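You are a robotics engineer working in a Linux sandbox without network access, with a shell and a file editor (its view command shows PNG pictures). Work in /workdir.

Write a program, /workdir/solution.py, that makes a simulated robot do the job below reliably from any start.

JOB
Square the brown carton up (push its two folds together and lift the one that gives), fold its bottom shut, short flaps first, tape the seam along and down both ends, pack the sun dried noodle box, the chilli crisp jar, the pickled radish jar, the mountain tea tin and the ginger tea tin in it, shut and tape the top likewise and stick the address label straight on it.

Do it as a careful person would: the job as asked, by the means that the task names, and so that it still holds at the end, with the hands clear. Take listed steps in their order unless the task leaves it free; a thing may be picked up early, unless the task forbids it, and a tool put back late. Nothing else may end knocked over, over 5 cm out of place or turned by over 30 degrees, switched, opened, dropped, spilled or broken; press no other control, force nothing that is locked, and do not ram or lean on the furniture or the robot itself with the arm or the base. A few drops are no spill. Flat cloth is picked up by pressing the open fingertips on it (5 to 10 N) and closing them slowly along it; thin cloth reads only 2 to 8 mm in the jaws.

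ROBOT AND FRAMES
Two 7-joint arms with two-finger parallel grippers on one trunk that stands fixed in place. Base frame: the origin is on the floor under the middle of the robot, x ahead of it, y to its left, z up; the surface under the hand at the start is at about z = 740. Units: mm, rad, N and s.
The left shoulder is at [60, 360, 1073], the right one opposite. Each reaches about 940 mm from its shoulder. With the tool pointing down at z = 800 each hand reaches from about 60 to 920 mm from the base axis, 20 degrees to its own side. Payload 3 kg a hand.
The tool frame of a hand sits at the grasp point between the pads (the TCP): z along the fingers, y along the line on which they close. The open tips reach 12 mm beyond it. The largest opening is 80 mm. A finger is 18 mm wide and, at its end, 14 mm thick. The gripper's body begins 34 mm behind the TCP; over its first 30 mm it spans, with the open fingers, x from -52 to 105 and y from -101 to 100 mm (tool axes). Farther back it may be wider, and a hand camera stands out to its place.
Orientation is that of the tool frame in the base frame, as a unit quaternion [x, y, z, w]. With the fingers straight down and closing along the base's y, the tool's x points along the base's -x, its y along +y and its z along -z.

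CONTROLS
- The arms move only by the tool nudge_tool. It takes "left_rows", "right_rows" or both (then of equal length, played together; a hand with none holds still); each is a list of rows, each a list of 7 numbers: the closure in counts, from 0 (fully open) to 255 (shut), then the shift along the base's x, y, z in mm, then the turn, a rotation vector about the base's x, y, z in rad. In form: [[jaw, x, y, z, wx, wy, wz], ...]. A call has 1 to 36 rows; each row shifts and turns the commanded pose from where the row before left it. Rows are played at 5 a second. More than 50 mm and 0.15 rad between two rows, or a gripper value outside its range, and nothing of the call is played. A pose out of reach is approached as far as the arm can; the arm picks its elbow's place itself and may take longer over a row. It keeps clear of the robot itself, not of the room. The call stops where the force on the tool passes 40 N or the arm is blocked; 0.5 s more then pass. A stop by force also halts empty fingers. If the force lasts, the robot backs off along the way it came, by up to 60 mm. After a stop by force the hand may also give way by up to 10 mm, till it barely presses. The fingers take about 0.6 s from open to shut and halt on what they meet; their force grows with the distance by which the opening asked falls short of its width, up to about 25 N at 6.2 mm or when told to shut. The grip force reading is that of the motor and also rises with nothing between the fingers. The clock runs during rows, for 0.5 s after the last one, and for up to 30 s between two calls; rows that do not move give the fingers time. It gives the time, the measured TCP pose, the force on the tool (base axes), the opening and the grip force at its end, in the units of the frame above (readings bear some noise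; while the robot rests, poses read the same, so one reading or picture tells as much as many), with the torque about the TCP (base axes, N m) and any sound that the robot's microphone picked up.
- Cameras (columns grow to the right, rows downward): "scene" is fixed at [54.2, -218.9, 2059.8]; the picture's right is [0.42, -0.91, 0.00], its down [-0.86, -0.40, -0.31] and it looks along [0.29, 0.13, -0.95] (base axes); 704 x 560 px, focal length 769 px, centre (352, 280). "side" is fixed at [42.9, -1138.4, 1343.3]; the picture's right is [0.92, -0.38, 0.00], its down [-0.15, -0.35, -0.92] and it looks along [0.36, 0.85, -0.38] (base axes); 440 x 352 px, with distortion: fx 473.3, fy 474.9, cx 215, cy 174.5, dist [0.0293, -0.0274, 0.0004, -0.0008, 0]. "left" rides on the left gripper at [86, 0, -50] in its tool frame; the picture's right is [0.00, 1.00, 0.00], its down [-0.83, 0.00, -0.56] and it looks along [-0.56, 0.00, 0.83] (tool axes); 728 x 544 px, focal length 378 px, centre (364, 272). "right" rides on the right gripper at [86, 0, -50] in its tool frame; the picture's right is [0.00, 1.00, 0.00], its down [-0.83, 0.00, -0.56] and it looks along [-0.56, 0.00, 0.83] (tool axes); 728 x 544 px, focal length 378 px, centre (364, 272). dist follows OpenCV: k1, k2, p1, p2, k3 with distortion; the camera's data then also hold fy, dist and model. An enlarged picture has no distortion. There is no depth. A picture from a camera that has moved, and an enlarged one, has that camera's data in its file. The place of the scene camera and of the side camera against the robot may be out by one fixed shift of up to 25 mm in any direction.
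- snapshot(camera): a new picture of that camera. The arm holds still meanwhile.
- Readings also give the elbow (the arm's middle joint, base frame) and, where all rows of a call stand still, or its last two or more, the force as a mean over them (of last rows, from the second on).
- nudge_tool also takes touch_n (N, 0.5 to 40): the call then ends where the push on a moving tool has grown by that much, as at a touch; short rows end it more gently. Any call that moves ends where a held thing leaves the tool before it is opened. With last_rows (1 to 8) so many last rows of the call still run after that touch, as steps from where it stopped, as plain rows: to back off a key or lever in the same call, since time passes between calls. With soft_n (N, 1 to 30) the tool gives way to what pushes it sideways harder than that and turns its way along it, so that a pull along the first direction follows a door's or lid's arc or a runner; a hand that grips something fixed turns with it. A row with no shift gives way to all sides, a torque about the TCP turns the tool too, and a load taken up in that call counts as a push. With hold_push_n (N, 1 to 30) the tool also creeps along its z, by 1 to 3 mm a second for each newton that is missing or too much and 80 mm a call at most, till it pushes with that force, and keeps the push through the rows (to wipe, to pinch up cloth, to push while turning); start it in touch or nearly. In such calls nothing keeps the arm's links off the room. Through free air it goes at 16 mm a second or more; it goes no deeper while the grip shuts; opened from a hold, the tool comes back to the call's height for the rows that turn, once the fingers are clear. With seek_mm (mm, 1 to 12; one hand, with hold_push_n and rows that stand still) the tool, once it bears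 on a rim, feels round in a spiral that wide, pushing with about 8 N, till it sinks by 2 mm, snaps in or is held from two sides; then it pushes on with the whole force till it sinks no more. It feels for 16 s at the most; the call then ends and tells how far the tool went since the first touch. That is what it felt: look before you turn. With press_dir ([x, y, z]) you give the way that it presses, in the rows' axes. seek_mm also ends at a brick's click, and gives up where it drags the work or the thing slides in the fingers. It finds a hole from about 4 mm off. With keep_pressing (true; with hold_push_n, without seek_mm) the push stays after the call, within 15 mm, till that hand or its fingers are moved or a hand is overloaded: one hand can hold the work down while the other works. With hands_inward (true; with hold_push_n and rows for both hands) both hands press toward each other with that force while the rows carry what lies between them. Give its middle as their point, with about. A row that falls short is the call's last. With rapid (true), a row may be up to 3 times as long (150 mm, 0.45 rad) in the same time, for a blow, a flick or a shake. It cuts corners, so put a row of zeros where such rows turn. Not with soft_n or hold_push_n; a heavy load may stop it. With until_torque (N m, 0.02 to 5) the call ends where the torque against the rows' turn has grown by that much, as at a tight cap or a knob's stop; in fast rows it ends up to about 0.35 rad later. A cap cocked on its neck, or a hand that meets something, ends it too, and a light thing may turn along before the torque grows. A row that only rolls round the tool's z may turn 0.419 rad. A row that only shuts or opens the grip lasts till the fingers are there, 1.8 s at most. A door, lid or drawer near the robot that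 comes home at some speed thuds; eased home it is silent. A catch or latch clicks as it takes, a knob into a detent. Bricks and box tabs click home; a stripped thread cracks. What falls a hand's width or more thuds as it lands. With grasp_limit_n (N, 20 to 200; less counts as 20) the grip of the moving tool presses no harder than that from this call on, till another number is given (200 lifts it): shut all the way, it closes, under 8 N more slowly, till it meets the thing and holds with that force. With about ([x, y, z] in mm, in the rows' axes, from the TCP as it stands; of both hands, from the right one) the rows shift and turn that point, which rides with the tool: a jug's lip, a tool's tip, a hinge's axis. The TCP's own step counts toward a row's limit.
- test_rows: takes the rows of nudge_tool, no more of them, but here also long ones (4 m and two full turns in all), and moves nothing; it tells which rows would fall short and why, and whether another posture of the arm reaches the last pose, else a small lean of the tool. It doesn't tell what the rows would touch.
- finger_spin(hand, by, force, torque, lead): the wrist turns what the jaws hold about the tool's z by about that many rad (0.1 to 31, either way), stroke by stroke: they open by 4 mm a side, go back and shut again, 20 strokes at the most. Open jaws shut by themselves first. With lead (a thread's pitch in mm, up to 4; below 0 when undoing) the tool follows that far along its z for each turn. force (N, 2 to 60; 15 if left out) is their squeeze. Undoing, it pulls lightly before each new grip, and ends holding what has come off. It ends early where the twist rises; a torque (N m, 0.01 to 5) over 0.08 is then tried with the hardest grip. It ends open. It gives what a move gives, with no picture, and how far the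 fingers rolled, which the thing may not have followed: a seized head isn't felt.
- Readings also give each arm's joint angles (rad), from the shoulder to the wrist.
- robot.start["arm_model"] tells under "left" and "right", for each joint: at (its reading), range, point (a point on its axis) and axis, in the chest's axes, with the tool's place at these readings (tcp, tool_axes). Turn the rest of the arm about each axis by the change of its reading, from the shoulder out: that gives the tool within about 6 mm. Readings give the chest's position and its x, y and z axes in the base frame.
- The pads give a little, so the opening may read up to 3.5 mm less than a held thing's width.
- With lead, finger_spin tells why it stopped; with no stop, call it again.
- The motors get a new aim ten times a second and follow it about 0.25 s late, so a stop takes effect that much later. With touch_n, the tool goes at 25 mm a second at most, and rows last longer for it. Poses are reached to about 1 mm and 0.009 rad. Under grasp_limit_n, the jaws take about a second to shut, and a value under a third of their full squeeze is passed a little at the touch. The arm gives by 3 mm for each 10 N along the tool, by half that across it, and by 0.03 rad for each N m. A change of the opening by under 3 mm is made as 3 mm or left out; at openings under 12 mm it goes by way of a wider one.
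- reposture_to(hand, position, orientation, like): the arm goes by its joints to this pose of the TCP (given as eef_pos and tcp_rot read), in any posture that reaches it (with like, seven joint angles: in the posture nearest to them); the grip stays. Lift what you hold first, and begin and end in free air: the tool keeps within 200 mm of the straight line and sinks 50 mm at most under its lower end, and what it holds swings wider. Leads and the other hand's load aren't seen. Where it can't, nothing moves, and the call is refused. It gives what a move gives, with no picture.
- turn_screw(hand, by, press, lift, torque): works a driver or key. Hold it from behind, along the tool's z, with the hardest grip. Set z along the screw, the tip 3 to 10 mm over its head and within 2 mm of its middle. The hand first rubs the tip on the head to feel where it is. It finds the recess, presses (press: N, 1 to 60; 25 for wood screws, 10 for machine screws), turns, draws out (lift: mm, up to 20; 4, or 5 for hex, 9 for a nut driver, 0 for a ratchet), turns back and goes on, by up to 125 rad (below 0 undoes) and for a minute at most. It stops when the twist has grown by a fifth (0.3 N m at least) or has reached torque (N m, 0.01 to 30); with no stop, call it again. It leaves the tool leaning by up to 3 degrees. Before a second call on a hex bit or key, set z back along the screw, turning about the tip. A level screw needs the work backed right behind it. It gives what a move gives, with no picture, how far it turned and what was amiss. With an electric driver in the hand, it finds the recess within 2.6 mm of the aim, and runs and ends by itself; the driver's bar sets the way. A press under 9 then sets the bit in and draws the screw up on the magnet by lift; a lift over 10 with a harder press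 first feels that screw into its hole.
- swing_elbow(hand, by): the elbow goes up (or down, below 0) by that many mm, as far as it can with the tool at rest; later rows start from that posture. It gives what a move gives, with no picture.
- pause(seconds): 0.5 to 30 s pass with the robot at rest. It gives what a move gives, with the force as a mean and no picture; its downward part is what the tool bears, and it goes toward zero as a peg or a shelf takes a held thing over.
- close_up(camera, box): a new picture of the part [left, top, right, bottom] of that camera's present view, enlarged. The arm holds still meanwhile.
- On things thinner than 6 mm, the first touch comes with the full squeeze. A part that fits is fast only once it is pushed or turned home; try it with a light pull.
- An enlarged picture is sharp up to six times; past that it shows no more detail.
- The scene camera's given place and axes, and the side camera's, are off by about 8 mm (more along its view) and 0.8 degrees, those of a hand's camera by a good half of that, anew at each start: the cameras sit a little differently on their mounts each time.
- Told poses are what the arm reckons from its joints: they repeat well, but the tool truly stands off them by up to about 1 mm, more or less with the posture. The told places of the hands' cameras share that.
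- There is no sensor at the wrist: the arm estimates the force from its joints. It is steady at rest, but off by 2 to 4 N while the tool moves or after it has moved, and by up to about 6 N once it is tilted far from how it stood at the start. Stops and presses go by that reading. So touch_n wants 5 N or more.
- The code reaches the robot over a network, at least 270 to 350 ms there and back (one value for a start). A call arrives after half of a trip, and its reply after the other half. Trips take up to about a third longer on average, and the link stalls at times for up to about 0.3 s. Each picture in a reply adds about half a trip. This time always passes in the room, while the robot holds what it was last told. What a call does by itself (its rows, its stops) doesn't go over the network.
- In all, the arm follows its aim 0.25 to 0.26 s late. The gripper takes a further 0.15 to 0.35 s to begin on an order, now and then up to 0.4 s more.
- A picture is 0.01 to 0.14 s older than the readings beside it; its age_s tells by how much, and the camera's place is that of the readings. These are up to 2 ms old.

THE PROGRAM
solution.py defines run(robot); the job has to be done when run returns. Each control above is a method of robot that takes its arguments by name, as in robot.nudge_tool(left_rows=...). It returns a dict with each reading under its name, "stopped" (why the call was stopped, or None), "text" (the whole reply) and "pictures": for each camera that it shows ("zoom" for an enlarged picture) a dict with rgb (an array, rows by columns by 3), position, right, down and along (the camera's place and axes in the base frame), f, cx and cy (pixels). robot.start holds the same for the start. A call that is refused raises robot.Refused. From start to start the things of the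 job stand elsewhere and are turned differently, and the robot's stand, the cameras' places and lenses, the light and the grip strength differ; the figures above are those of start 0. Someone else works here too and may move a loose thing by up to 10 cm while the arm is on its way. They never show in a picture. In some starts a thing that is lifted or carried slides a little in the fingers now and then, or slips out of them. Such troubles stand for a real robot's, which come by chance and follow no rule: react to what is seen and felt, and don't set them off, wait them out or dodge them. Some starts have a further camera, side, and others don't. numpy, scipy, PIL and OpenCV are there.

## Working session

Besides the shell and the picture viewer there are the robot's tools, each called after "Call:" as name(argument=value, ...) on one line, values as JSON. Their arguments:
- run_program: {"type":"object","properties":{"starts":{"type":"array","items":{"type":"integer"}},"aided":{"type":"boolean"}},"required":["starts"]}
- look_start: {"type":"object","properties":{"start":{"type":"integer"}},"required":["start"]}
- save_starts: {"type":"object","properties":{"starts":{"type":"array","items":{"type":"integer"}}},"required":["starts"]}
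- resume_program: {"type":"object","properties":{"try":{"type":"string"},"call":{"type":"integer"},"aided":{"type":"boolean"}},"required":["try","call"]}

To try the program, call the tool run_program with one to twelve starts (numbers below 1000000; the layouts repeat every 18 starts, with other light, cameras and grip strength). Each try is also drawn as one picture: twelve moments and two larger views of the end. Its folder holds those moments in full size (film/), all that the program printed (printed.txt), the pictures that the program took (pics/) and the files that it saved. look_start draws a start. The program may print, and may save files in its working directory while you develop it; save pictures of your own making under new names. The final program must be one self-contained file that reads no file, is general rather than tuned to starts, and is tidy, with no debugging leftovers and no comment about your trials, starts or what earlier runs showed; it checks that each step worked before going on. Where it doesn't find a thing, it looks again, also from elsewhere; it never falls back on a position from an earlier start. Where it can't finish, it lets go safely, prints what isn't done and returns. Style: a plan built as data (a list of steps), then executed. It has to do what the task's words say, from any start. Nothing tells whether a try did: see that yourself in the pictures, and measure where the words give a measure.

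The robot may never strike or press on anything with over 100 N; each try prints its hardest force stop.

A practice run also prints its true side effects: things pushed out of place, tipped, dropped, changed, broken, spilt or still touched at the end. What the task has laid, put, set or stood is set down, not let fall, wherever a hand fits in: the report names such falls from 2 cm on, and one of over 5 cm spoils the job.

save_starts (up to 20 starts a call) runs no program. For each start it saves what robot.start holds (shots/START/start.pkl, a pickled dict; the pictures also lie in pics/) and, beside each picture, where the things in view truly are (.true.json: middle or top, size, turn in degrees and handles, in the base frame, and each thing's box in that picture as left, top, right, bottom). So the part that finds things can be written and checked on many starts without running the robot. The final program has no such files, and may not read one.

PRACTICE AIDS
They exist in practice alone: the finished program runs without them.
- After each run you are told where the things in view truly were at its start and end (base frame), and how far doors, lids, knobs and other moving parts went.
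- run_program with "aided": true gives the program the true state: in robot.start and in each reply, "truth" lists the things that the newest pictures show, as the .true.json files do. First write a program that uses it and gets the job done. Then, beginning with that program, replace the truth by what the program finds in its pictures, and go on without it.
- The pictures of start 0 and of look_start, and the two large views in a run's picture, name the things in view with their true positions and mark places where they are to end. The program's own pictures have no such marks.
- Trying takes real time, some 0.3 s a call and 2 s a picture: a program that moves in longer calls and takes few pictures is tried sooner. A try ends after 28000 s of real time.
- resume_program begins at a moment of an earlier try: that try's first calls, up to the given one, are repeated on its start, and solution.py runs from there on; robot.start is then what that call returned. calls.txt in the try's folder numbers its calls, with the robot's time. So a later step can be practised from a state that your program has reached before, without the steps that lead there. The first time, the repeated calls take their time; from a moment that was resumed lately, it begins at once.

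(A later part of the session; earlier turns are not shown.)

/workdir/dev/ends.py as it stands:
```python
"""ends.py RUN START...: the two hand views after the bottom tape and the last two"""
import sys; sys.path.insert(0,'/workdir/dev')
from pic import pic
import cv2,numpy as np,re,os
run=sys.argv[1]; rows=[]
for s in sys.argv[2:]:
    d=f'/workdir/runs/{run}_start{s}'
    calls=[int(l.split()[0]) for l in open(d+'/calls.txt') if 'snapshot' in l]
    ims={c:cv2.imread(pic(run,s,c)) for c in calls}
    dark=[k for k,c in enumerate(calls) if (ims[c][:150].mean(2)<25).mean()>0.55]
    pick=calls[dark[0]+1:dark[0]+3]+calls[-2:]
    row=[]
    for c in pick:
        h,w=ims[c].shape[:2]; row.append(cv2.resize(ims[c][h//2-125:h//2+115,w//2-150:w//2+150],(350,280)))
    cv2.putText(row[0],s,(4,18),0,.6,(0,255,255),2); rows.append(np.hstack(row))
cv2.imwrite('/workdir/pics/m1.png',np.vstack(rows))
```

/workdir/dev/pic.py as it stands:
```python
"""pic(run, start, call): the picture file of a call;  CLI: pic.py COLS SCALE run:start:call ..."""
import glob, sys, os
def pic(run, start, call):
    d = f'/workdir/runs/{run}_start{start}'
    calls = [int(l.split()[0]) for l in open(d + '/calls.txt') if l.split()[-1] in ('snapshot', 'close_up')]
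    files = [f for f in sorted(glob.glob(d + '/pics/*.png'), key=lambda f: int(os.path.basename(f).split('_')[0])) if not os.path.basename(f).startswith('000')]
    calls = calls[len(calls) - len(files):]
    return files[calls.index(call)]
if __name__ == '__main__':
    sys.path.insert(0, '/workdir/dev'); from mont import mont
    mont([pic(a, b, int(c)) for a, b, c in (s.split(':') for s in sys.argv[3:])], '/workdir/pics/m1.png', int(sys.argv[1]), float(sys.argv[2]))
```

```bash
cd /workdir; cat src/e_carton.py; grep -n "def see_carton" -A45 src/g_job.py; grep -n "def fit_carton" -A30 src/g_job.py; grep -n "def confirm" -A40 src/h_steps.py
```

```text
# ---------------------------------------------------------------- moves on the carton. Its frame has the origin in
# the middle of the walls, x across the seam and away from the robot, y along the seam, z toward the flaps at hand

BOTTOM_UP, UPRIGHT = TABLE + 119, TABLE + 50        # height of that origin
LID = 52                                            # outer face of the shut flaps
ACROSS = axes(-Z, Y)                                # fingers down, closing across the seam
CARD = (1.1, 8)                                     # what the jaws read on a flap


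def placed(frame, moves):
    """The moves, given in the frame's axes, in those of the base."""
    def place(point):
        return (frame @ point[0], point[1]) if isinstance(point, tuple) else frame @ point
    return [move._replace(ways={h: [place(p) for p in way] for h, way in move.ways.items()}) for move in moves]


def from_above(moves):
    """The moves, with each hand coming down from the travelling height and going up to it again."""
    ways, out = strokes(moves), []
    for move in moves:
        fresh = {h: [raised(ways[h][0])] for h in move.ways if all(h not in m.ways for m in out)}
        out += [Move(fresh), move] if fresh else [move]
    return out + [go(hand, raised(way[-1])) for hand, way in ways.items()]


def clear_of_table(carton, foot, head, gap):
    """The carton's pose, moved up or down till its lowest edge is `gap` over the table."""
    lowest = min(apply(carton, (x, 0, z))[2] for x in (-74, 74) for z in (-foot, head))
    return shift(z=TABLE + gap - lowest) @ carton


def square_up(flat):
    """The hands push the flat's two folds together and lift the right one; then the right hand hooks over it and
    bends the walls well past upright, so that they spring back square. Angles are those of the short walls."""
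    def left_fold(angle):
        return flat @ shift(0, 170 - 100 * (cos_sin(40)[0] - cos_sin(np.clip(angle, 40, 90))[0]))

    def right_fold(angle, inward, down):
        c, s = cos_sin(angle)
        return vec(0, -200 - 140 * c - 4 * s + inward, 4 + 140 * s - down)

    def stop(angle, press):
        (c, s), tilt = cos_sin(angle), np.interp(angle, (15, 55), (0, 12))
        pose = touch((0, 0, np.interp(angle, (30, 60), (2, 5)) + 16 * cos_sin(tilt)[1]), turn(X, -tilt) @ ACROSS, (-8, 0, 12))
        knuckles = apply(pose, [(-52, 0, -42), (-52, 0, -80)]) - 4 * Z
        return left_fold(angle) @ shift(0, max(4 * s, *(4 - knuckles @ (0, s, c)) / s) - press) @ pose

    def prise(hand, stage):
        angle, press = stage[:2]
        pose = stop(angle, press) if hand == 'left' else left_fold(angle) @ touch(
            right_fold(angle, press, np.interp(angle, (2, 60), (7, 10))), ACROSS, (8, 0, 12))
        return shift(z=sum(stage[2:])) @ pose, 0

    def hook(angle, inward, down=1):
        yaw = np.interp(angle, (15, 30), (-15, 0))                # while it is low, the hand keeps away from the gun
        place = right_fold(angle, inward - 8 * abs(cos_sin(yaw)[1]), down - 4)
        return left_fold(angle) @ touch(place, turn(Z, yaw) @ turn(X, 15) @ DOWN, (0, -30, -4))

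    def opening(hand, angle):
        press = np.interp(angle, (12, 27), (4, 2))
        return stop(angle, press) if hand == 'left' else hook(angle, press, np.interp(angle, (88, 102), (1, 5)))

    return from_above([
        both(prise, (2, -7, 80)), both(prise, (2, -7, 20)), both(prise, (2, -7), step=5, guard=15), both(prise, (2, 9.5), step=1.5),
        both(prise, *[(a, np.interp(a, (6, 14, 25), (9.5, 4.5, 2.5))) for a in range(3, 41)]),
        go('right', prise('right', (40, -4)), prise('right', (20, -14)), prise('right', (20, -14, 90)), step=10),
        go('right', (hook(12, -12, -70), 64), hook(12, -12, -10), hook(12, -12), step=20),
        both(opening, *range(12, 103, 3), step=10),
        go('left', stop(102, -15), step=5), go('left', shift(z=150) @ stop(102, -30)),
        go('right', *[hook(a, 0, 5) for a in range(104, 125, 2)], step=10),
        go('right', *[hook(a, 0, 4) for a in np.arange(124.5, 138, 0.5)], touch=8, wait=6),
        go('right', *[hook(a, 0, np.interp(a, (75, 95, 125), (-10, 0, 3))) for a in range(125, 74, -5)], step=10),
        go('right', hook(75, -40, -70), step=20)])


def stand_up(lying, goal, hand, camera, swing):
    """Takes the lying carton by its upper long flap and stands it at the goal with that flap up. The wrist is
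    swung away from the camera's side by `swing`."""
    foot, pitch = goal[2, 3] - TABLE, 35

    def rolled(angle):
        return lying @ shift(-74, 0, -foot) @ turn(Y, angle) @ shift(74, 0, foot)

    def on_flap(carton, skew=0):
        return carton @ shift(72, -camera * swing, 100) @ turn(Y, skew) @ turn(X, camera * swing) @ axes(-Z, camera * Y)

    start, end = on_flap(lying, pitch), on_flap(goal)
    lift = [(on_flap(rolled(a), pitch - a), 7 + 28 * math.tan(math.radians(pitch - a))) for a in range(0, pitch + 1, 5)]
    carry = [on_flap(clear_of_table(blend(rolled(pitch), goal, s), foot, 119, 14)) for s in np.linspace(0, 1, 9)]
    return from_above([go(hand, (shift(*lying[:3, 2] * 30) @ start, 80), step=30), go(hand, start, step=30),
                       go(hand, lift[0]), go(hand, *lift[1:], step=8), go(hand, (lift[-1][0], 0), width=CARD),
                       go(hand, *carry, step=20, width=CARD), go(hand, end, step=4), go(hand, (end, 40))])


def squeezed(start, way, across, opening, leans):
    """Both hands press the sides of their fingers on the ends of the carton at `start` and lead it along the way."""
    def at_end(hand, frame, room, lift=0):
        lean = leans[HANDS.index(hand)]
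        return shift(z=lift) @ frame @ shift(across, SIDE[hand] * (114 + room), 33) @ turn(Y, lean) @ axes(-Z, SIDE[hand] * Y)

    return from_above([both(lambda hand, lift: (at_end(hand, start, 18, lift), opening), 90),
                       both(lambda hand, room: at_end(hand, start, room), 18, step=15),
                       both(lambda hand, room: at_end(hand, start, room), -3.5, step=4),
                       both(lambda hand, frame: at_end(hand, frame, -3.5), *way, step=8),
                       both(lambda hand, room: at_end(hand, way[-1], room), 18 if opening else 45, step=8)])


def carries(carton, goal, grips=((0, 70, 0), (25, 50, 9))):
    way = [shift(z=14) @ blend(carton, goal, s) for s in np.linspace(0, 1, 9)] + [goal]
    return [squeezed(carton, way, across, opening, (lean, lean)) for across, opening, lean in grips]


def tip_over(carton, lying, leans, roll=66):
    """The hands roll the bottom-up carton most of the way; then its edge drags on the table and it turns in the grip."""
    def leaning(angle):
        return lying @ turn(Y, 180) @ shift(74, 0, -48) @ turn(Y, angle - 90) @ shift(-74, 0, 48)

    def slipped(angle):
        return leaning(angle) @ shift(-52, 0, 33) @ turn(Y, roll - angle) @ shift(52, 0, -33)

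    ahead = shift(*lying[:3, 2] * 50) @ leaning(roll)
    way = [clear_of_table(blend(carton, ahead, s), 119, LID, 10) for s in np.linspace(0, 1, 13)]
    return squeezed(carton, way + [slipped(a) for a in np.linspace(roll, 90, 7)], -52, 0, leans)


def fold_short_flap(carton, hand, side, peak=108):
    """The shut fingers take a short flap by its free edge and crease it past the flat."""
    def on_edge(angle, press):
        c, s = cos_sin(angle)
        return shift(-28, side * (102 - 71 * s + 4 * c), 56 + 71 * c + 4 * s - press) @ DOWN

    return from_above(placed(carton, [
        go(hand, (on_edge(0, -7), 0)), go(hand, on_edge(0, 3.5), step=3),
        go(hand, *[on_edge(a, 3.5) for a in np.linspace(0, peak, 19)[1:]], step=8, wait=8),
        go(hand, *[on_edge(a, 0) for a in np.linspace(peak, 45, 6)[1:]], on_edge(45, -70), step=20)]))


def bend_flaps(carton, first, last, far=None, splay=0, wait=0):
    """Both hands push the short flaps, or the long ones with the hand `far` on the far one, from one angle to
    another. Angles count outward from upright. The hands lean away from each other by `splay`."""
    def on_flap(hand, stage):
        angle, lift, back = stage
        flap = turn(Z, 90 * SIDE[hand]) @ shift(102, 0, 44) if far is None else turn(Z, 180 * (hand != far)) @ shift(72, 0, 48)
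        (c, s), lean = cos_sin(angle), max(0, 14 - 0.1 * angle)
        on_edge = push * (angle - lean) < 0
        place = (71 if on_edge else 60) * vec(s, 0, c) - 2 * push * vec(c, 0, -s) + vec(-push * back, 0, lift)
        corner = 8 * push * np.sign(cos_sin(angle - lean)[0]), 0, 0 if on_edge else 12
        return carton @ flap @ touch(place, turn(Y, lean) @ turn(X, -splay * SIDE[far or hand]) @ axes(-Z, X), corner), 0

    push = np.sign(last - first)
    start, release, room = first - 12 * push, last - 30 * push, 9 * (push < 0 and far is None)
    return from_above([both(on_flap, (start, 60, room)), both(on_flap, (start, 0, room), step=20),
                       both(on_flap, *[(a, 0, 0) for a in np.linspace(start, last, 25)], step=10, wait=wait),
                       both(on_flap, *[(a, 0, 0) for a in np.linspace(last, release, 6)[1:]], (release, 50, 0),
                            (max(release, 0), 110, 0), step=15)])


def fold_long_flaps(carton, hand, pitch, far, near, crease):
    """This hand rolls each long flap in by its end, from these angles, while the other holds down what is folded."""
    holder, end = OTHER[hand], SIDE[hand]

    def pinch(side, angle, out=0):
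        c, s = cos_sin(pitch)
        return (shift(70 * side, 0, 48) @ turn(Y, -angle * side) @ shift(2 * side, end * (91 + out), 54)
                @ axes(vec(0, -end * c, -s), Z))

    def roll(side, start):
        return [go(hand, (pinch(side, start, 70), 60), step=30), go(hand, pinch(side, start), step=20),
                go(hand, (pinch(side, start), 0), width=CARD), go(hand, *[pinch(side, a) for a in np.linspace(start, 60, 13)[1:]])]

    def leave(side):
        return [go(hand, (pinch(side, 60), 12)), go(hand, pinch(side, 60, 70), step=15)]

    def on_far_flap(height):
        return touch((36, -60 * end, LID + height), turn(Y, 25) @ DOWN, (-8, 0, 12))

    def on_short_flaps(height, aside=0, tilt=0):
        return shift(-38, -end * aside, 56 + height) @ turn(X, end * tilt) @ DOWN

    def on_both(height, aside=0):
        return shift(aside, -70 * end, 60 + height) @ axes(-Z, -end * Y)

    return from_above(placed(carton, [
        go(holder, (on_short_flaps(75, 11, 10), 80)),
        go(holder, on_short_flaps(45, 11, 10), on_short_flaps(45, -4, 10), on_short_flaps(30, -5), on_short_flaps(0), step=10),
        *roll(1, -far),
        go(holder, on_short_flaps(104)), go(holder, (on_far_flap(95), 0), on_far_flap(40)),
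        go(holder, on_far_flap(21), step=8), *leave(1), go(holder, on_far_flap(-1), step=6), *roll(-1, -near),
        go(holder, on_far_flap(80), step=30), go(holder, (on_both(85, 10), 80), on_both(68, 10), step=30),
        go(holder, on_both(48, 10), (on_both(40, 5), 66), (on_both(30), 50), step=5, guard=18), *leave(-1),
        go(holder, on_both(-1), step=6, wait=crease), go(holder, on_both(75), step=15)]))


DROOP = 19                                          # the tape gun sags till its handle lies on the hand's camera
GUN_IN_HAND = turn(Y, DROOP)                        # gun axes: x toward the handle's tail, z toward the plate
GRASP = 75.0                                        # from the roll's middle to the jaws, along the handle
HANDLE = (17, 30)
ROLLER = vec(-103 - GRASP, -34.4, 0)
GUN_BODY = np.array(beads((121, 0, 0), (-2, 0, 0), 19, 6) + beads((-142, -15, -12), (-172, -28, -12), 19, 2)
                    + beads((-142, -15, 12), (-172, -28, 12), 19, 2)
                    + [[30 * math.cos(a) - GRASP, 30 * math.sin(a) + 27, 0, 34] for a in np.arange(6) * math.pi / 3])
GUN_BODY[:, :3] = apply(GUN_IN_HAND, GUN_BODY[:, :3])


def gun_pose(along, height, slope):
    """The roller's axis `along` the pull, which runs toward -y; the handle rises at `slope` over the pull."""
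    c, s = cos_sin(slope)
    return touch((0, -along, height), axes(-X, vec(0, -c, s)), ROLLER) @ np.linalg.inv(GUN_IN_HAND)


def holder_pose(along, height, aside=0):
    """One open finger on each long flap; as `aside` goes to 1 the hand turns and leans toward the robot."""
    return shift(0, -along, LID + height) @ turn(Z, 40 * aside) @ turn(X, -25 * aside) @ ACROSS @ shift(-8, 0, -12)


def gun_grasp(gun, lean, above=0):
    """`gun` has its origin under the roll's middle and its x toward the roller."""
    return gun @ shift(-GRASP, -27.3, 29 + above) @ DOWN @ turn(Y, -lean)


def take_gun(gun, lean):
    grasp = gun_grasp(gun, lean)
    return from_above([go('right', (gun_grasp(gun, lean, 150), 80)),
                       go('right', (gun_grasp(gun, lean, 55), 50)), go('right', grasp, step=15, guard=12),
                       go('right', (grasp, 0), squeeze=GENTLE, width=HANDLE),
                       go('right', gun_grasp(gun, lean, 100), step=10, wait=1.5, width=HANDLE)])


def put_gun(gun, lean):
    """The sagging roller end meets the table first; the gun then levels itself in the jaws as they go down."""
    grasp = gun_grasp(gun, lean, 0.5)
    return from_above([go('right', gun_grasp(gun, lean, 110), step=20), *[go('right', grasp, step=5, touch=16)] * 2,
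                       go('right', (grasp, 50), stay=True), go('right', gun_grasp(gun, lean, 70), step=15)])


def hold_lid(carton):
    """The left hand presses both long flaps shut and leans out of the gun's way."""
    return placed(carton, [
        go('left', (holder_pose(62, 150), 80)), go('left', holder_pose(62, 70)),
        go('left', holder_pose(62, 40), (holder_pose(62, 25), 64), (holder_pose(62, 8), 50), step=5, guard=20),
        go('left', *[holder_pose(62, 5 - 6 * s, s) for s in (0, 0.25, 0.5, 0.75, 1)], step=8),
        go('left', holder_pose(62, -5, 1), step=8)])


def lay_tape(carton, first, last):
    """Up one end, along the seam and down the other end, with the handle at slopes from `first` to `last`."""
    def gun(*points, step=4, **options):
        return go('right', *[gun_pose(*point) for point in points], step=step, **options)

    def cut(closer, **options):
        return gun((108 - closer, 10, last), (112 - closer, 10, 40), (112 - closer, 10, 54), step=8, **options)

    def holder(along, height, back=0):
        return shift(-back) @ holder_pose(along, height, 1)

    return placed(carton, [
        gun((-135, 100, 105), step=45), gun((-135, 40, first), (-124, 13, first), step=20),
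        gun((-108, 13, first), (-104, 44, first), step=3, sound='rip'), gun((-121, 46, first), (-121, 68, 105), step=8),
        gun((-88, 68, 99), (-85, 60, 99), (-72, 60, 99)),
        go('left', holder(62, 30), step=10), go('left', holder(40, 38, 130), step=25, slack=35),
        go('left', holder(-20, 50, 150), step=25, slack=35),
        gun((0, 60, 85), (80, 60, 72), step=8, sound='rip'),
        go('left', holder(-65, 35, 100), holder(-65, 25), step=25), go('left', holder(-65, -5), step=6),
        gun((102, 60, 70), (124, 61, 65)), gun((124, 58, last), (123, 42, last), (118, 34, last), step=15),
        gun((111, 33, last), (108, 11, last), step=3, sound='rip'),
        cut(0), cut(7, unless='snap'), cut(14, unless='snap', sound='snap'),
        gun((140, 10, 45), (160, 130, 65), step=20), go('left', holder(-65, 60), step=15)])


# ---------------------------------------------------------------- moves on the goods

def drag(hand, start, end, spread):
    """The fingertips bear down on a thing's top, at the pose `start`, and slide it over the table."""
    way = [blend(start, end, share) for share in np.linspace(0, 1, 5)]
    return from_above([go(hand, (shift(z=80) @ start, 80)), go(hand, (shift(z=2) @ start, spread), step=15),
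                       go(hand, *[start] * 8, push=6), go(hand, *way, step=5, push=6), go(hand, shift(z=60) @ end, step=15)])


def pick(hand, grasp, width):
    return [go(hand, (grasp @ shift(z=-110), 80)), go(hand, (grasp @ shift(z=-55), width + 13), step=30),
            go(hand, grasp, step=10, guard=10), go(hand, (grasp, 0), squeeze=GENTLE, width=(width - 7, width + 4))]


def pull(hand, start, end, width):
    """The jaws take a thing of that width, at the pose `start`, and slide it over the table."""
    return from_above(pick(hand, start, width) + [
        go(hand, end, step=5, guard=18), go(hand, (end, width + 13), stay=True),
        go(hand, end @ shift(z=-55), step=10, squeeze=FIRM), go(hand, (end @ shift(z=-110), 80))])


def set_down(hand, release, width, height, aside=(0, 0)):
    """The thing comes down `aside` of its place at first, to pass its neighbour."""
    entry, held = shift(*aside, 32) @ release, (width - 7, width + 4)
    return [go(hand, raised(entry, height), step=20, width=held), go(hand, entry, shift(z=16) @ release, step=5, guard=14, width=held),
            go(hand, shift(z=-1) @ release, step=2, touch=8), go(hand, (release, width + 5), stay=True),
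            go(hand, shift(z=60) @ release, step=10, squeeze=FIRM), go(hand, (shift(z=130) @ release, 80))]


def transfer(hand, grasp, width, out, height, spin, release, aside):
    """Picks up a thing of that width, draws it `out`, carries it with the TCP at that height, turning it by `spin`,
    and sets it down."""
    free = shift(*out, 3) @ grasp
    halfway = shift(*(release - free)[:2, 3] / 2) @ free @ turn(Z, -spin / 2)
    return from_above(pick(hand, grasp, width) + [go(hand, free, step=4)]
                      + [go(hand, raised(pose, height), step=20) for pose in (free, halfway)]
                      + set_down(hand, release, width, height, aside))


# ---------------------------------------------------------------- moves on the label. Its frame has x along it, toward
# the feeder; the fingers pinch the near end and point along the label, sloping down by `pitch`

def label_pinch(along, height, pitch, camera):
    c, s = cos_sin(pitch)
    return touch((along, 0, height), axes(vec(c, 0, -s), camera * Y), (0, 0, 12))


def peel_label(label, hand, camera):
    def pinch(back=0, up=0):
        return label @ label_pinch(-39 - back, 74 + up, 37, camera)

    return from_above([go(hand, (pinch(55, 90), 80)), go(hand, (pinch(40), 36), step=20), go(hand, pinch(), step=5, guard=10),
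                       go(hand, (pinch(), 0)), go(hand, pinch(-36, 70), step=3), go(hand, pinch(-20, 130), step=10)])


LABEL_BODY = np.array(beads((0, 0, 45), (0, 0, 75), 32, 2))


def lay_label(place, hand, camera):
    """The free end meets the lid first and the rest bends down after it; the other hand holds it as the fingers slide off."""
    def pinch(height, back=0):
        return label_pinch(50 - math.sqrt(86 ** 2 - min(height, 66) ** 2) - back, height, 45, camera)

    def press(height):
        return touch((30 + max(0, height - 10), 0, height), turn(Y, 28) @ axes(-Z, X), (8, 0, 12))

    other = OTHER[hand]
    return from_above(placed(place, [
        go(hand, (pinch(140), 0)), go(hand, pinch(85), step=15), go(hand, *[pinch(h) for h in range(67, 15, -3)], step=4),
        go(other, (press(75), 22)), go(other, press(10), step=15), go(other, press(-6), step=1.5, touch=6),
        go(hand, (pinch(17), 12)), go(hand, pinch(17, 28), step=2), go(hand, pinch(70, 70), step=15),
        go(other, press(10), press(75), step=15)]))


def press_label(label, hand, yaw):
    """The fingertips dab the label down from its middle outward, along its centre and then along its edges."""
    def over(along, height):
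        return label @ stand(along, 0, yaw, height + 12) @ DOWN

    dabs = [over(along, height) for along in (0, -10, -20, -30, -40, 10, 20, 30, 40) for height in (6, 1, -4, -4, -4, 6)]
    return from_above([go(hand, (over(0, 60), 0)), go(hand, over(0, 6), step=10, guard=10), go(hand, *dabs, step=10),
                       go(hand, (dabs[0], 32)), go(hand, *dabs, step=10)])
158:    def see_carton(self, flaps, poses=None):
159-        """Notes how the carton stands or lies, which should be like one of the poses, and how its flaps lean."""
160-        views, poses = [], poses or [self.carton]
161-        self.rig.things['carton'] += [box for pose in poses for box in carton_boxes(pose, flaps)]
162-        for bearing, range_ in ((50, 430), (25, 480), (75, 480)):
163-            views += self.look_round(vec(*np.mean(poses, axis=0)[:2, 3], TABLE + 90), bearing, range_)
164-            sight, pose = max(((self.fit_carton(views, pose, flaps), pose) for pose in poses), key=lambda fit: fit[0].support)
165-            if sight.support > 0.5:
166-                self.views, self.bound = views, []
167-                if is_standing(pose):
168-                    return self.note_carton(stand(*sight.values[:3], pose[2, 3]), sight.values[3:])
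169-                self.skew = sight.values[3]
170-                return self.note_carton(lying_at(sight.pose), STRAIGHT)
171-        raise Trouble('the carton is not to be seen as it should be')
172-
173-    def bring(self, moves, goal, flaps=STRAIGHT):
174-        """Plays moves that bring the carton to the goal, and looks where they left it."""
175-        try:
176-            self.rig.play(moves)
177-        except Trouble as trouble:
178-            self.bound = [] if isinstance(trouble, OutOfReach) else [goal]
179-            raise
180-        self.note_carton(goal, flaps)
181-        self.see_carton(flaps)
182-
183-    def roomiest(self, name, plan, options, touching):
184-        """Of the feasible options, one that leaves the hand much room on its way down to the thing, and its moves."""
185-        variants = [plan(self.at[name], *option) for option in options]
186-        rooms = vec(*[gap(self.rig.boxes(GROUND + (name,)), sweep(moves[1:4])) for moves in variants])
187-        for least in (14, 8, 2):
188-            roomy = np.flatnonzero(rooms > least)
189-            if least == 2 or self.rig.choose([variants[k] for k in roomy], touching, 0.05, 0.06)[1] is not None:
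190-                index, moves = self.rig.prepare([variants[k] for k in roomy], touching)
191-                return options[roomy[index]], moves
192-
193-    def approach(self, name, plan, options, touching=WORK):
194-        """Hovers over a thing till a look confirms its place. Gives the best option and the rest of its moves."""
195-        for _ in range(4):
196-            planned = self.at[name]
197-            option, moves = self.roomiest(name, plan, options, touching + (name,))
198-            self.rig.play(moves[:2])
199-            if not self.track([self.snap(*moves[0].ways)], name, sure=0.4 if name in GOODS else 0.6):
200-                self.see(name)
201-            elif distance(planned, self.at[name]) < 10:
202-                return option, plan(self.at[name], *option)[2:]
203-        raise Trouble('the %s is not to be seen' % name)
151:    def fit_carton(self, views, pose, flaps):
152-        if is_standing(pose):
153-            shape, further, doubt = standing_parts(pose[2, 3] - TABLE), flaps, [5] * 4
154-        else:
155-            shape, further, doubt = lying_parts(self.seams > 0), [0], [30]
156-        return find_carton(self.eyes, views, shape, np.r_[pose[:2, 3], yaw_of(pose), further], np.r_[30, 30, 15, doubt])
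157-
158-    def see_carton(self, flaps, poses=None):
159-        """Notes how the carton stands or lies, which should be like one of the poses, and how its flaps lean."""
160-        views, poses = [], poses or [self.carton]
161-        self.rig.things['carton'] += [box for pose in poses for box in carton_boxes(pose, flaps)]
162-        for bearing, range_ in ((50, 430), (25, 480), (75, 480)):
163-            views += self.look_round(vec(*np.mean(poses, axis=0)[:2, 3], TABLE + 90), bearing, range_)
164-            sight, pose = max(((self.fit_carton(views, pose, flaps), pose) for pose in poses), key=lambda fit: fit[0].support)
165-            if sight.support > 0.5:
166-                self.views, self.bound = views, []
167-                if is_standing(pose):
168-                    return self.note_carton(stand(*sight.values[:3], pose[2, 3]), sight.values[3:])
169-                self.skew = sight.values[3]
170-                return self.note_carton(lying_at(sight.pose), STRAIGHT)
171-        raise Trouble('the carton is not to be seen as it should be')
172-
173-    def bring(self, moves, goal, flaps=STRAIGHT):
174-        """Plays moves that bring the carton to the goal, and looks where they left it."""
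175-        try:
176-            self.rig.play(moves)
177-        except Trouble as trouble:
178-            self.bound = [] if isinstance(trouble, OutOfReach) else [goal]
179-            raise
180-        self.note_carton(goal, flaps)
181-        self.see_carton(flaps)
379:def confirm(job, flaps):
380-    """Looks whether the flaps lean about as they should. Those that are to be folded in may lie lower."""
381-    job.see_carton(flaps)
382-    if any(seen > wanted + 25 or wanted > -30 and seen < wanted - 25 for seen, wanted in zip(job.flaps, flaps)):
383-        raise Trouble('the flaps lean at %d, %d, %d and %d degrees' % job.flaps)
384-
385-
386-def shift_lying(job):
387-    """Carries the lying carton to where a hand can take it by its flap."""
388-    here, top = stand(*job.carton[:2, 3], yaw_of(job.carton), TABLE + 99), shift(0, job.skew / 2)
389-    places = [here @ stand(x, y, yaw, 0) for x in range(0, 140, 20) for y in range(-60, 140, 30) for yaw in (0, -10)]
390-    for place in sorted(places, key=lambda place: distance(place, here @ shift(60))):
391-        variants = carries(here @ top, place @ top, [(0, 50, 0), (0, 50, 9)])
392-        if can_lie(job, place) and job.rig.choose(variants)[0] > 0.05:
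393-            return job.bring(job.rig.prepare(variants)[1], lying_at(place))
394-
395-
396-def stand_carton(job, height, tasks):
397-    if not is_standing(job.carton):
398-        if not can_stand(job, job.carton, 0.07):
399-            shift_lying(job)
400-        standing = standing_up(job.carton)
401-        goal = job.station(tasks + [standing], stand(*EASY[height], height), taping(job) + [GRIPPING])
402-        job.bring(job.rig.prepare(standing.variants(goal))[1], goal)
403-
404-
405-def stand_bottom_up(job):
406-    stand_carton(job, BOTTOM_UP, [long_flaps()] + SHORT_FLAPS)
407-
408-
409-def fold_short_bottom_flaps(job):
410-    for task in SHORT_FLAPS:
411-        do(job, task)
412-    confirm(job, SHORT_DOWN)
413-
414-
415-def fold_long(job, crease):
416-    do(job, long_flaps(*np.maximum(job.flaps[2:], -35), crease))
417-    confirm(job, LID_DOWN)
418-
419-
```

```bash
cd /workdir; timeout 40 python3 dev/ends.py 126 182 183 187 192 193 194 200 201 203 205 207; cp pics/m1.png pics/ends126.png; timeout 20 python3 dev/pic.py 3 0.7 126:197:691 126:197:696 126:197:702; ls -t pics | head -3; cmp solution.py runs/126_start197/solution.py && echo same_as_run; wc -l runs/*start159/calls.txt runs/*start160/calls.txt; tail -1 runs/*start159/calls.txt
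```

```text
ends126.png
m1.png
lay.png
same_as_run
  47 runs/123_start159/calls.txt
  41 runs/123_start160/calls.txt
  88 total
47 198.2 s close_up
Traceback (most recent call last):
  File "/workdir/dev/pic.py", line 11, in <module>
    mont([pic(a, b, int(c)) for a, b, c in (s.split(':') for s in sys.argv[3:])], '/workdir/pics/m1.png', int(sys.argv[1]), float(sys.argv[2]))
          ~~~^^^^^^^^^^^^^^
  File "/workdir/dev/pic.py", line 8, in pic
    return files[calls.index(call)]
                 ~~~~~~~~~~~^^^^^^
ValueError: 691 is not in list
```

View /workdir/pics/ends126.png

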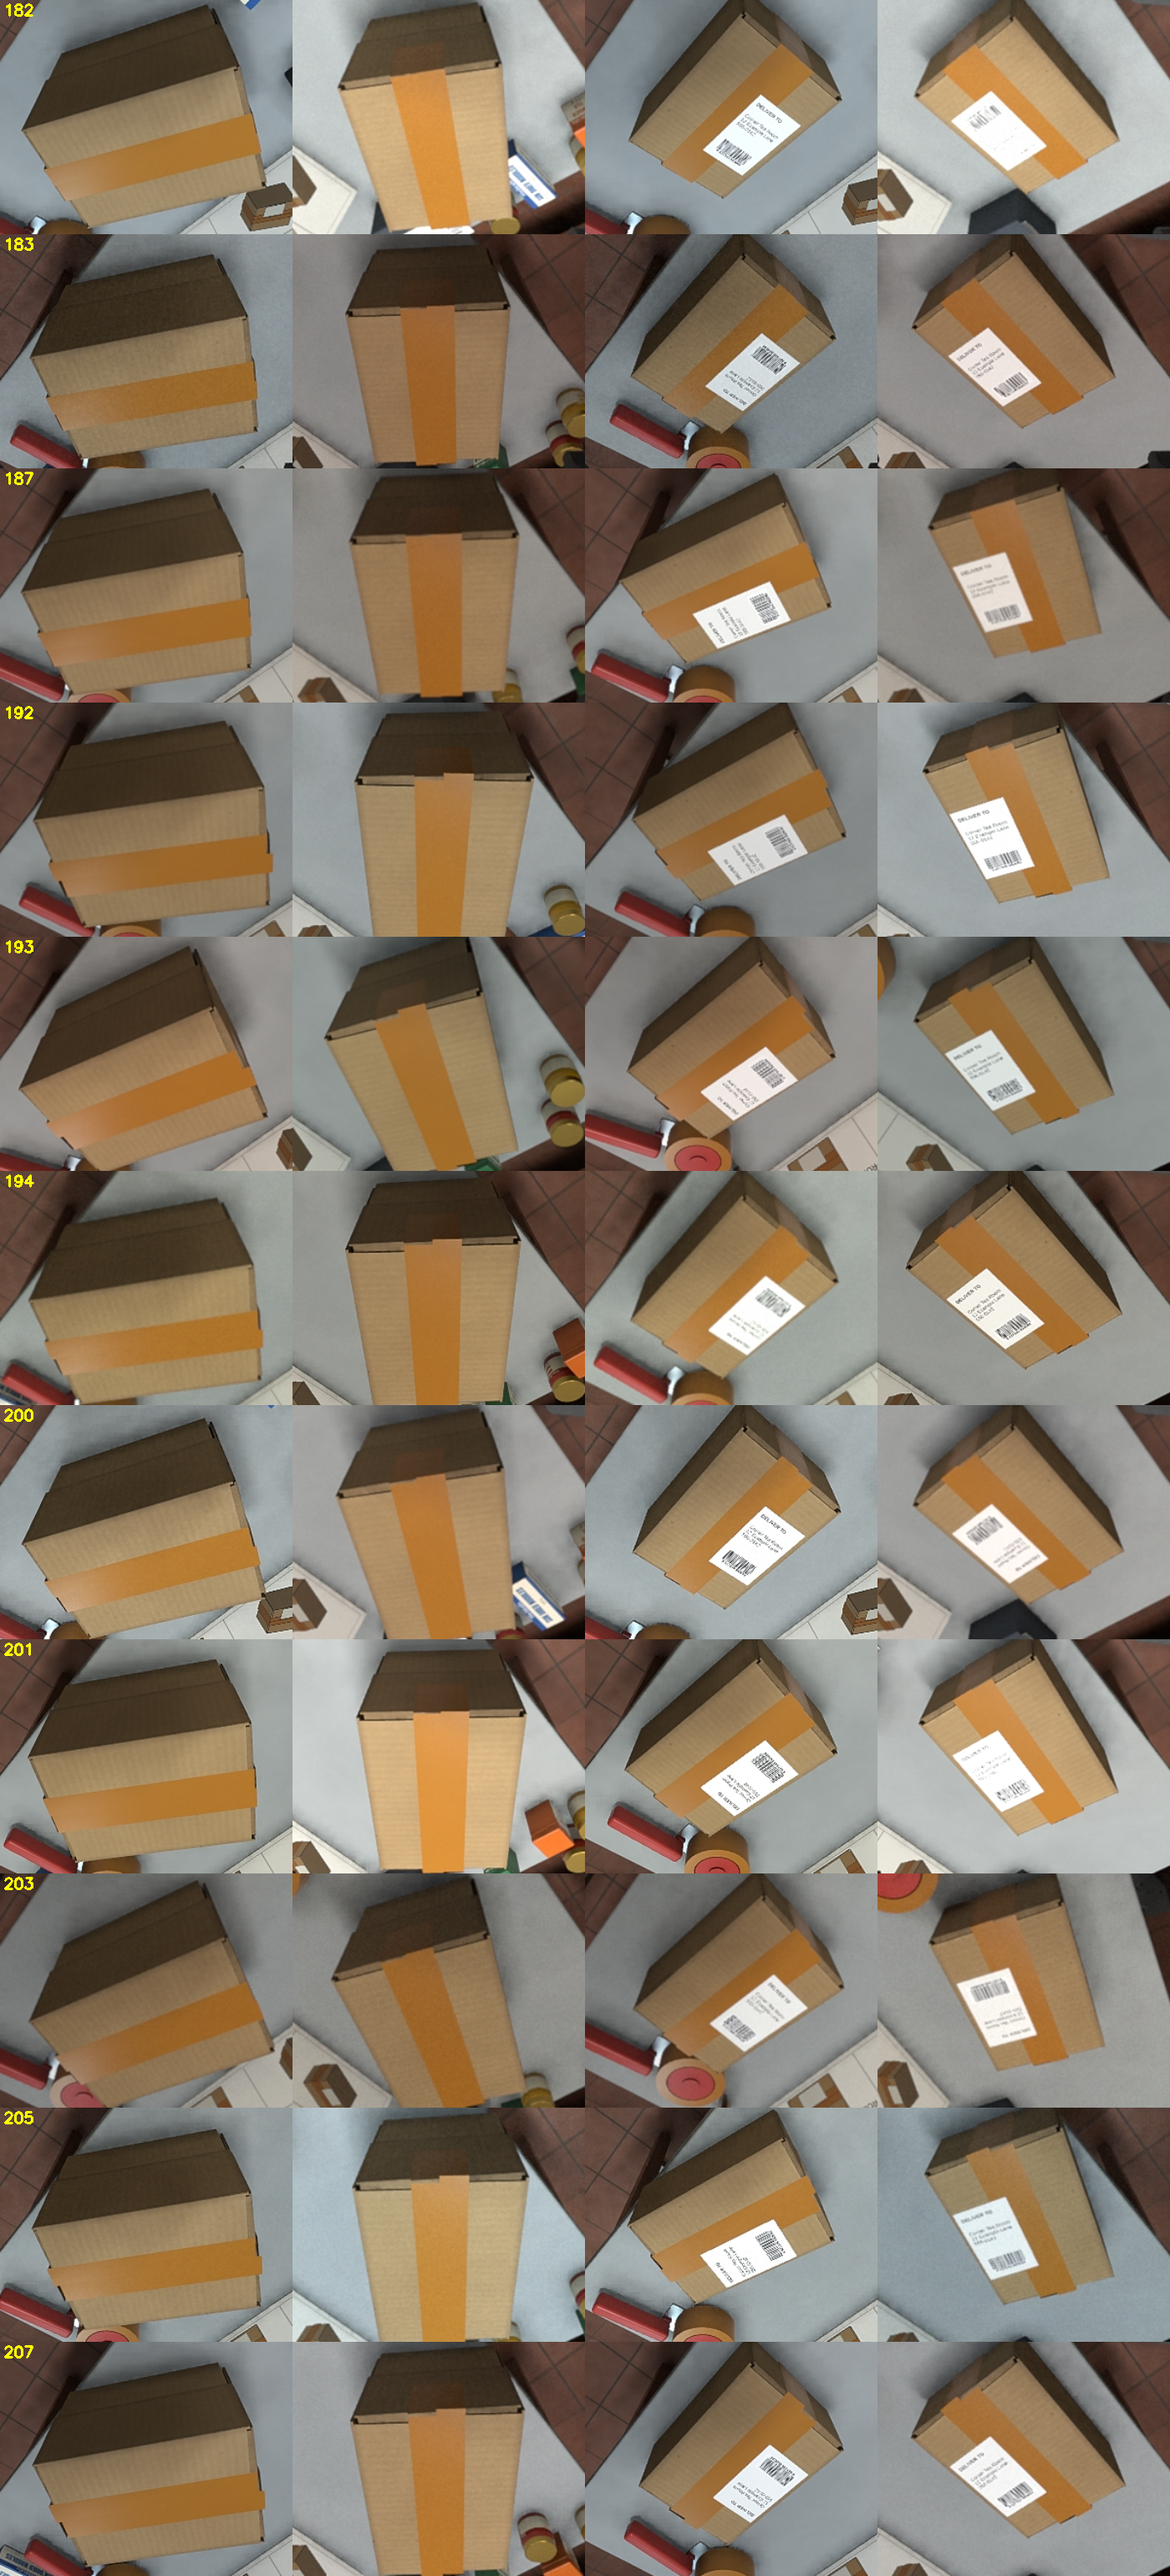

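Call:
run_program(starts=[213,214])

```text
start 213: the program ran to its end; ended at 100 s after 41 calls; force stops 0; side effects: none; picture: runs/127_start213/film.png
truly, at the start (base frame, mm): brown carton middle [682.0, -95.0, 742.0], turned -45.0 degrees; sun dried noodle box middle [771.0, 49.0, 760.0], turned -45.0 degrees; brown carton inside top [653.0, -125.0, 813.0], turned -45.0 degrees; chilli crisp jar middle [388.0, -39.0, 772.0], turned -172.0 degrees; pickled radish jar middle [477.0, -83.0, 772.0], turned -64.0 degrees; mountain tea tin middle [515.0, 71.0, 774.0], turned -45.0 degrees; ginger tea tin middle [550.0, 13.0, 774.0], turned 121.0 degrees; address label middle [619.0, 121.0, 815.0], turned -45.0 degrees; label feeder middle [642.0, 144.0, 777.0], turned -45.0 degrees; brown carton front bottom flap middle [623.0, -155.0, 742.0], turned to 0.0 degrees (shut 90.0, open 0.0); brown carton left bottom flap middle [605.0, -131.0, 748.0], turned to 0.0 degrees (shut 90.0, open 0.0); brown carton back bottom flap middle [722.0, -254.0, 751.0], turned to 0.0 degrees (shut 90.0, open 0.0); brown carton right bottom flap middle [746.0, -272.0, 744.0], turned to -0.0 degrees (shut 90.0, open 0.0); brown carton left wall middle [661.0, -74.0, 748.0], turned to 2.0 degrees (shut 90.0, open 0.0); brown carton left top flap middle [718.0, -18.0, 748.0], turned to 0.0 degrees (shut 90.0, open 0.0); brown carton back wall middle [781.0, -194.0, 751.0], turned to 178.0 degrees (shut 90.0, open 0.0)
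truly, at the end (base frame, mm): brown carton middle [682.0, -95.0, 742.0], turned -45.0 degrees; sun dried noodle box middle [771.0, 49.0, 760.0], turned -45.0 degrees; brown carton inside top [653.0, -125.0, 813.0], turned -45.0 degrees; chilli crisp jar middle [388.0, -39.0, 772.0], turned -172.0 degrees; pickled radish jar middle [477.0, -83.0, 772.0], turned -64.0 degrees; mountain tea tin middle [515.0, 71.0, 774.0], turned -45.0 degrees; ginger tea tin middle [550.0, 13.0, 774.0], turned 121.0 degrees; address label middle [619.0, 121.0, 815.0], turned -45.0 degrees
truly, parts that move: brown carton front bottom flap turns from 90 (shut) to 0 (open) degrees: 0 at the start, 0 to 0 on the way, 0 at the end; brown carton left bottom flap turns from 90 (shut) to 0 (open) degrees: 0 at the start, 0 to 0 on the way, 0 at the end; brown carton back bottom flap turns from 90 (shut) to 0 (open) degrees: 0 at the start, 0 to 0 on the way, 0 at the end; brown carton right bottom flap turns from 90 (shut) to 0 (open) degrees: -0 at the start, -0 to -0 on the way, -0 at the end; brown carton left wall turns from 90 (shut) to 0 (open) degrees: 2 at the start, 2 to 2 on the way, 2 at the end; brown carton left top flap turns from 90 (shut) to 0 (open) degrees: 0 at the start, 0 to 0 on the way, 0 at the end; brown carton back wall turns from 90 (shut) to 0 (open) degrees: 178 at the start, 178 to 178 on the way, 178 at the end; brown carton right wall turns from 90 (shut) to 0 (open) degrees: 2 at the start, 2 to 2 on the way, 2 at the end
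could not choose a place for squaring up: there is no place to square the carton up
could not choose a place for squaring up: there is no place to square the carton up
could not choose a place for squaring up: there is no place to square the carton up
could not choose a place for squaring up: there is no place to square the carton up
could not choose a place for squaring up: there is no place to square the carton up
could not choose a place for squaring up: there is no place to square the carton up
not done: choose a place for squaring up; put the goods aside; make way for the noodle box; draw the noodle box away from the leaflet; put the noodle box aside; square the carton up; stand it bottom up; fold the short bottom flaps; fold the long bottom flaps; tape the bottom; tip the carton over; stand it upright; spread the top flaps; pack the noodle box; pack the chilli jar; pack the radish jar; pack the mountain tin; pack the ginger tin; fold the short top flaps; raise the long top flaps; fold the long top flaps; tape the top; peel the label off; stick it on the lid; press it down; take the hands away

start 214: the program ran to its end; ended at 90 s after 36 calls; force stops 0; side effects: none; picture: runs/127_start214/film.png
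truly, at the start (base frame, mm): brown carton middle [684.0, -164.0, 742.0], turned -42.0 degrees; sun dried noodle box middle [839.0, 51.0, 760.0], turned -48.0 degrees; brown carton inside top [656.0, -195.0, 813.0], turned -42.0 degrees; chilli crisp jar middle [451.0, -28.0, 772.0], turned 7.0 degrees; pickled radish jar middle [578.0, -38.0, 772.0], turned 174.0 degrees; mountain tea tin middle [635.0, 51.0, 774.0], turned 42.0 degrees; ginger tea tin middle [519.0, -88.0, 774.0], turned 42.0 degrees; address label middle [701.0, 115.0, 815.0], turned -43.0 degrees; label feeder middle [724.0, 140.0, 777.0], turned -43.0 degrees; brown carton left bottom flap middle [608.0, -203.0, 748.0], turned to 0.0 degrees (shut 90.0, open 0.0); brown carton front bottom flap middle [628.0, -226.0, 742.0], turned to 0.0 degrees (shut 90.0, open 0.0); brown carton left wall middle [662.0, -144.0, 748.0], turned to 2.0 degrees (shut 90.0, open 0.0); brown carton back bottom flap middle [733.0, -319.0, 751.0], turned to 0.0 degrees (shut 90.0, open 0.0); brown carton right bottom flap middle [758.0, -336.0, 744.0], turned to -0.0 degrees (shut 90.0, open 0.0); brown carton left top flap middle [715.0, -84.0, 748.0], turned to 0.0 degrees (shut 90.0, open 0.0); brown carton back wall middle [789.0, -257.0, 751.0], turned to 178.0 degrees (shut 90.0, open 0.0)
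truly, at the end (base frame, mm): brown carton middle [684.0, -164.0, 742.0], turned -42.0 degrees; sun dried noodle box middle [839.0, 51.0, 760.0], turned -48.0 degrees; brown carton inside top [656.0, -195.0, 813.0], turned -42.0 degrees; chilli crisp jar middle [451.0, -28.0, 772.0], turned 7.0 degrees; pickled radish jar middle [578.0, -38.0, 772.0], turned 174.0 degrees; mountain tea tin middle [635.0, 51.0, 774.0], turned 42.0 degrees; ginger tea tin middle [519.0, -88.0, 774.0], turned 42.0 degrees; address label middle [701.0, 115.0, 815.0], turned -43.0 degrees
truly, parts that move: brown carton left bottom flap turns from 90 (shut) to 0 (open) degrees: 0 at the start, 0 to 0 on the way, 0 at the end; brown carton front bottom flap turns from 90 (shut) to 0 (open) degrees: 0 at the start, 0 to 0 on the way, 0 at the end; brown carton left wall turns from 90 (shut) to 0 (open) degrees: 2 at the start, 2 to 2 on the way, 2 at the end; brown carton back bottom flap turns from 90 (shut) to 0 (open) degrees: 0 at the start, 0 to 0 on the way, 0 at the end; brown carton right bottom flap turns from 90 (shut) to 0 (open) degrees: -0 at the start, -0 to -0 on the way, -0 at the end; brown carton left top flap turns from 90 (shut) to 0 (open) degrees: 0 at the start, 0 to 0 on the way, 0 at the end; brown carton back wall turns from 90 (shut) to 0 (open) degrees: 178 at the start, 178 to 178 on the way, 178 at the end; brown carton right wall turns from 90 (shut) to 0 (open) degrees: 2 at the start, 2 to 2 on the way, 2 at the end
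could not choose a place for squaring up: there is no place to square the carton up
could not choose a place for squaring up: there is no place to square the carton up
could not choose a place for squaring up: there is no place to square the carton up
could not choose a place for squaring up: there is no place to square the carton up
could not choose a place for squaring up: there is no place to square the carton up
could not choose a place for squaring up: there is no place to square the carton up
not done: choose a place for squaring up; put the goods aside; make way for the noodle box; draw the noodle box away from the leaflet; put the noodle box aside; square the carton up; stand it bottom up; fold the short bottom flaps; fold the long bottom flaps; tape the bottom; tip the carton over; stand it upright; spread the top flaps; pack the noodle box; pack the chilli jar; pack the radish jar; pack the mountain tin; pack the ginger tin; fold the short top flaps; raise the long top flaps; fold the long top flaps; tape the top; peel the label off; stick it on the lid; press it down; take the hands away
```

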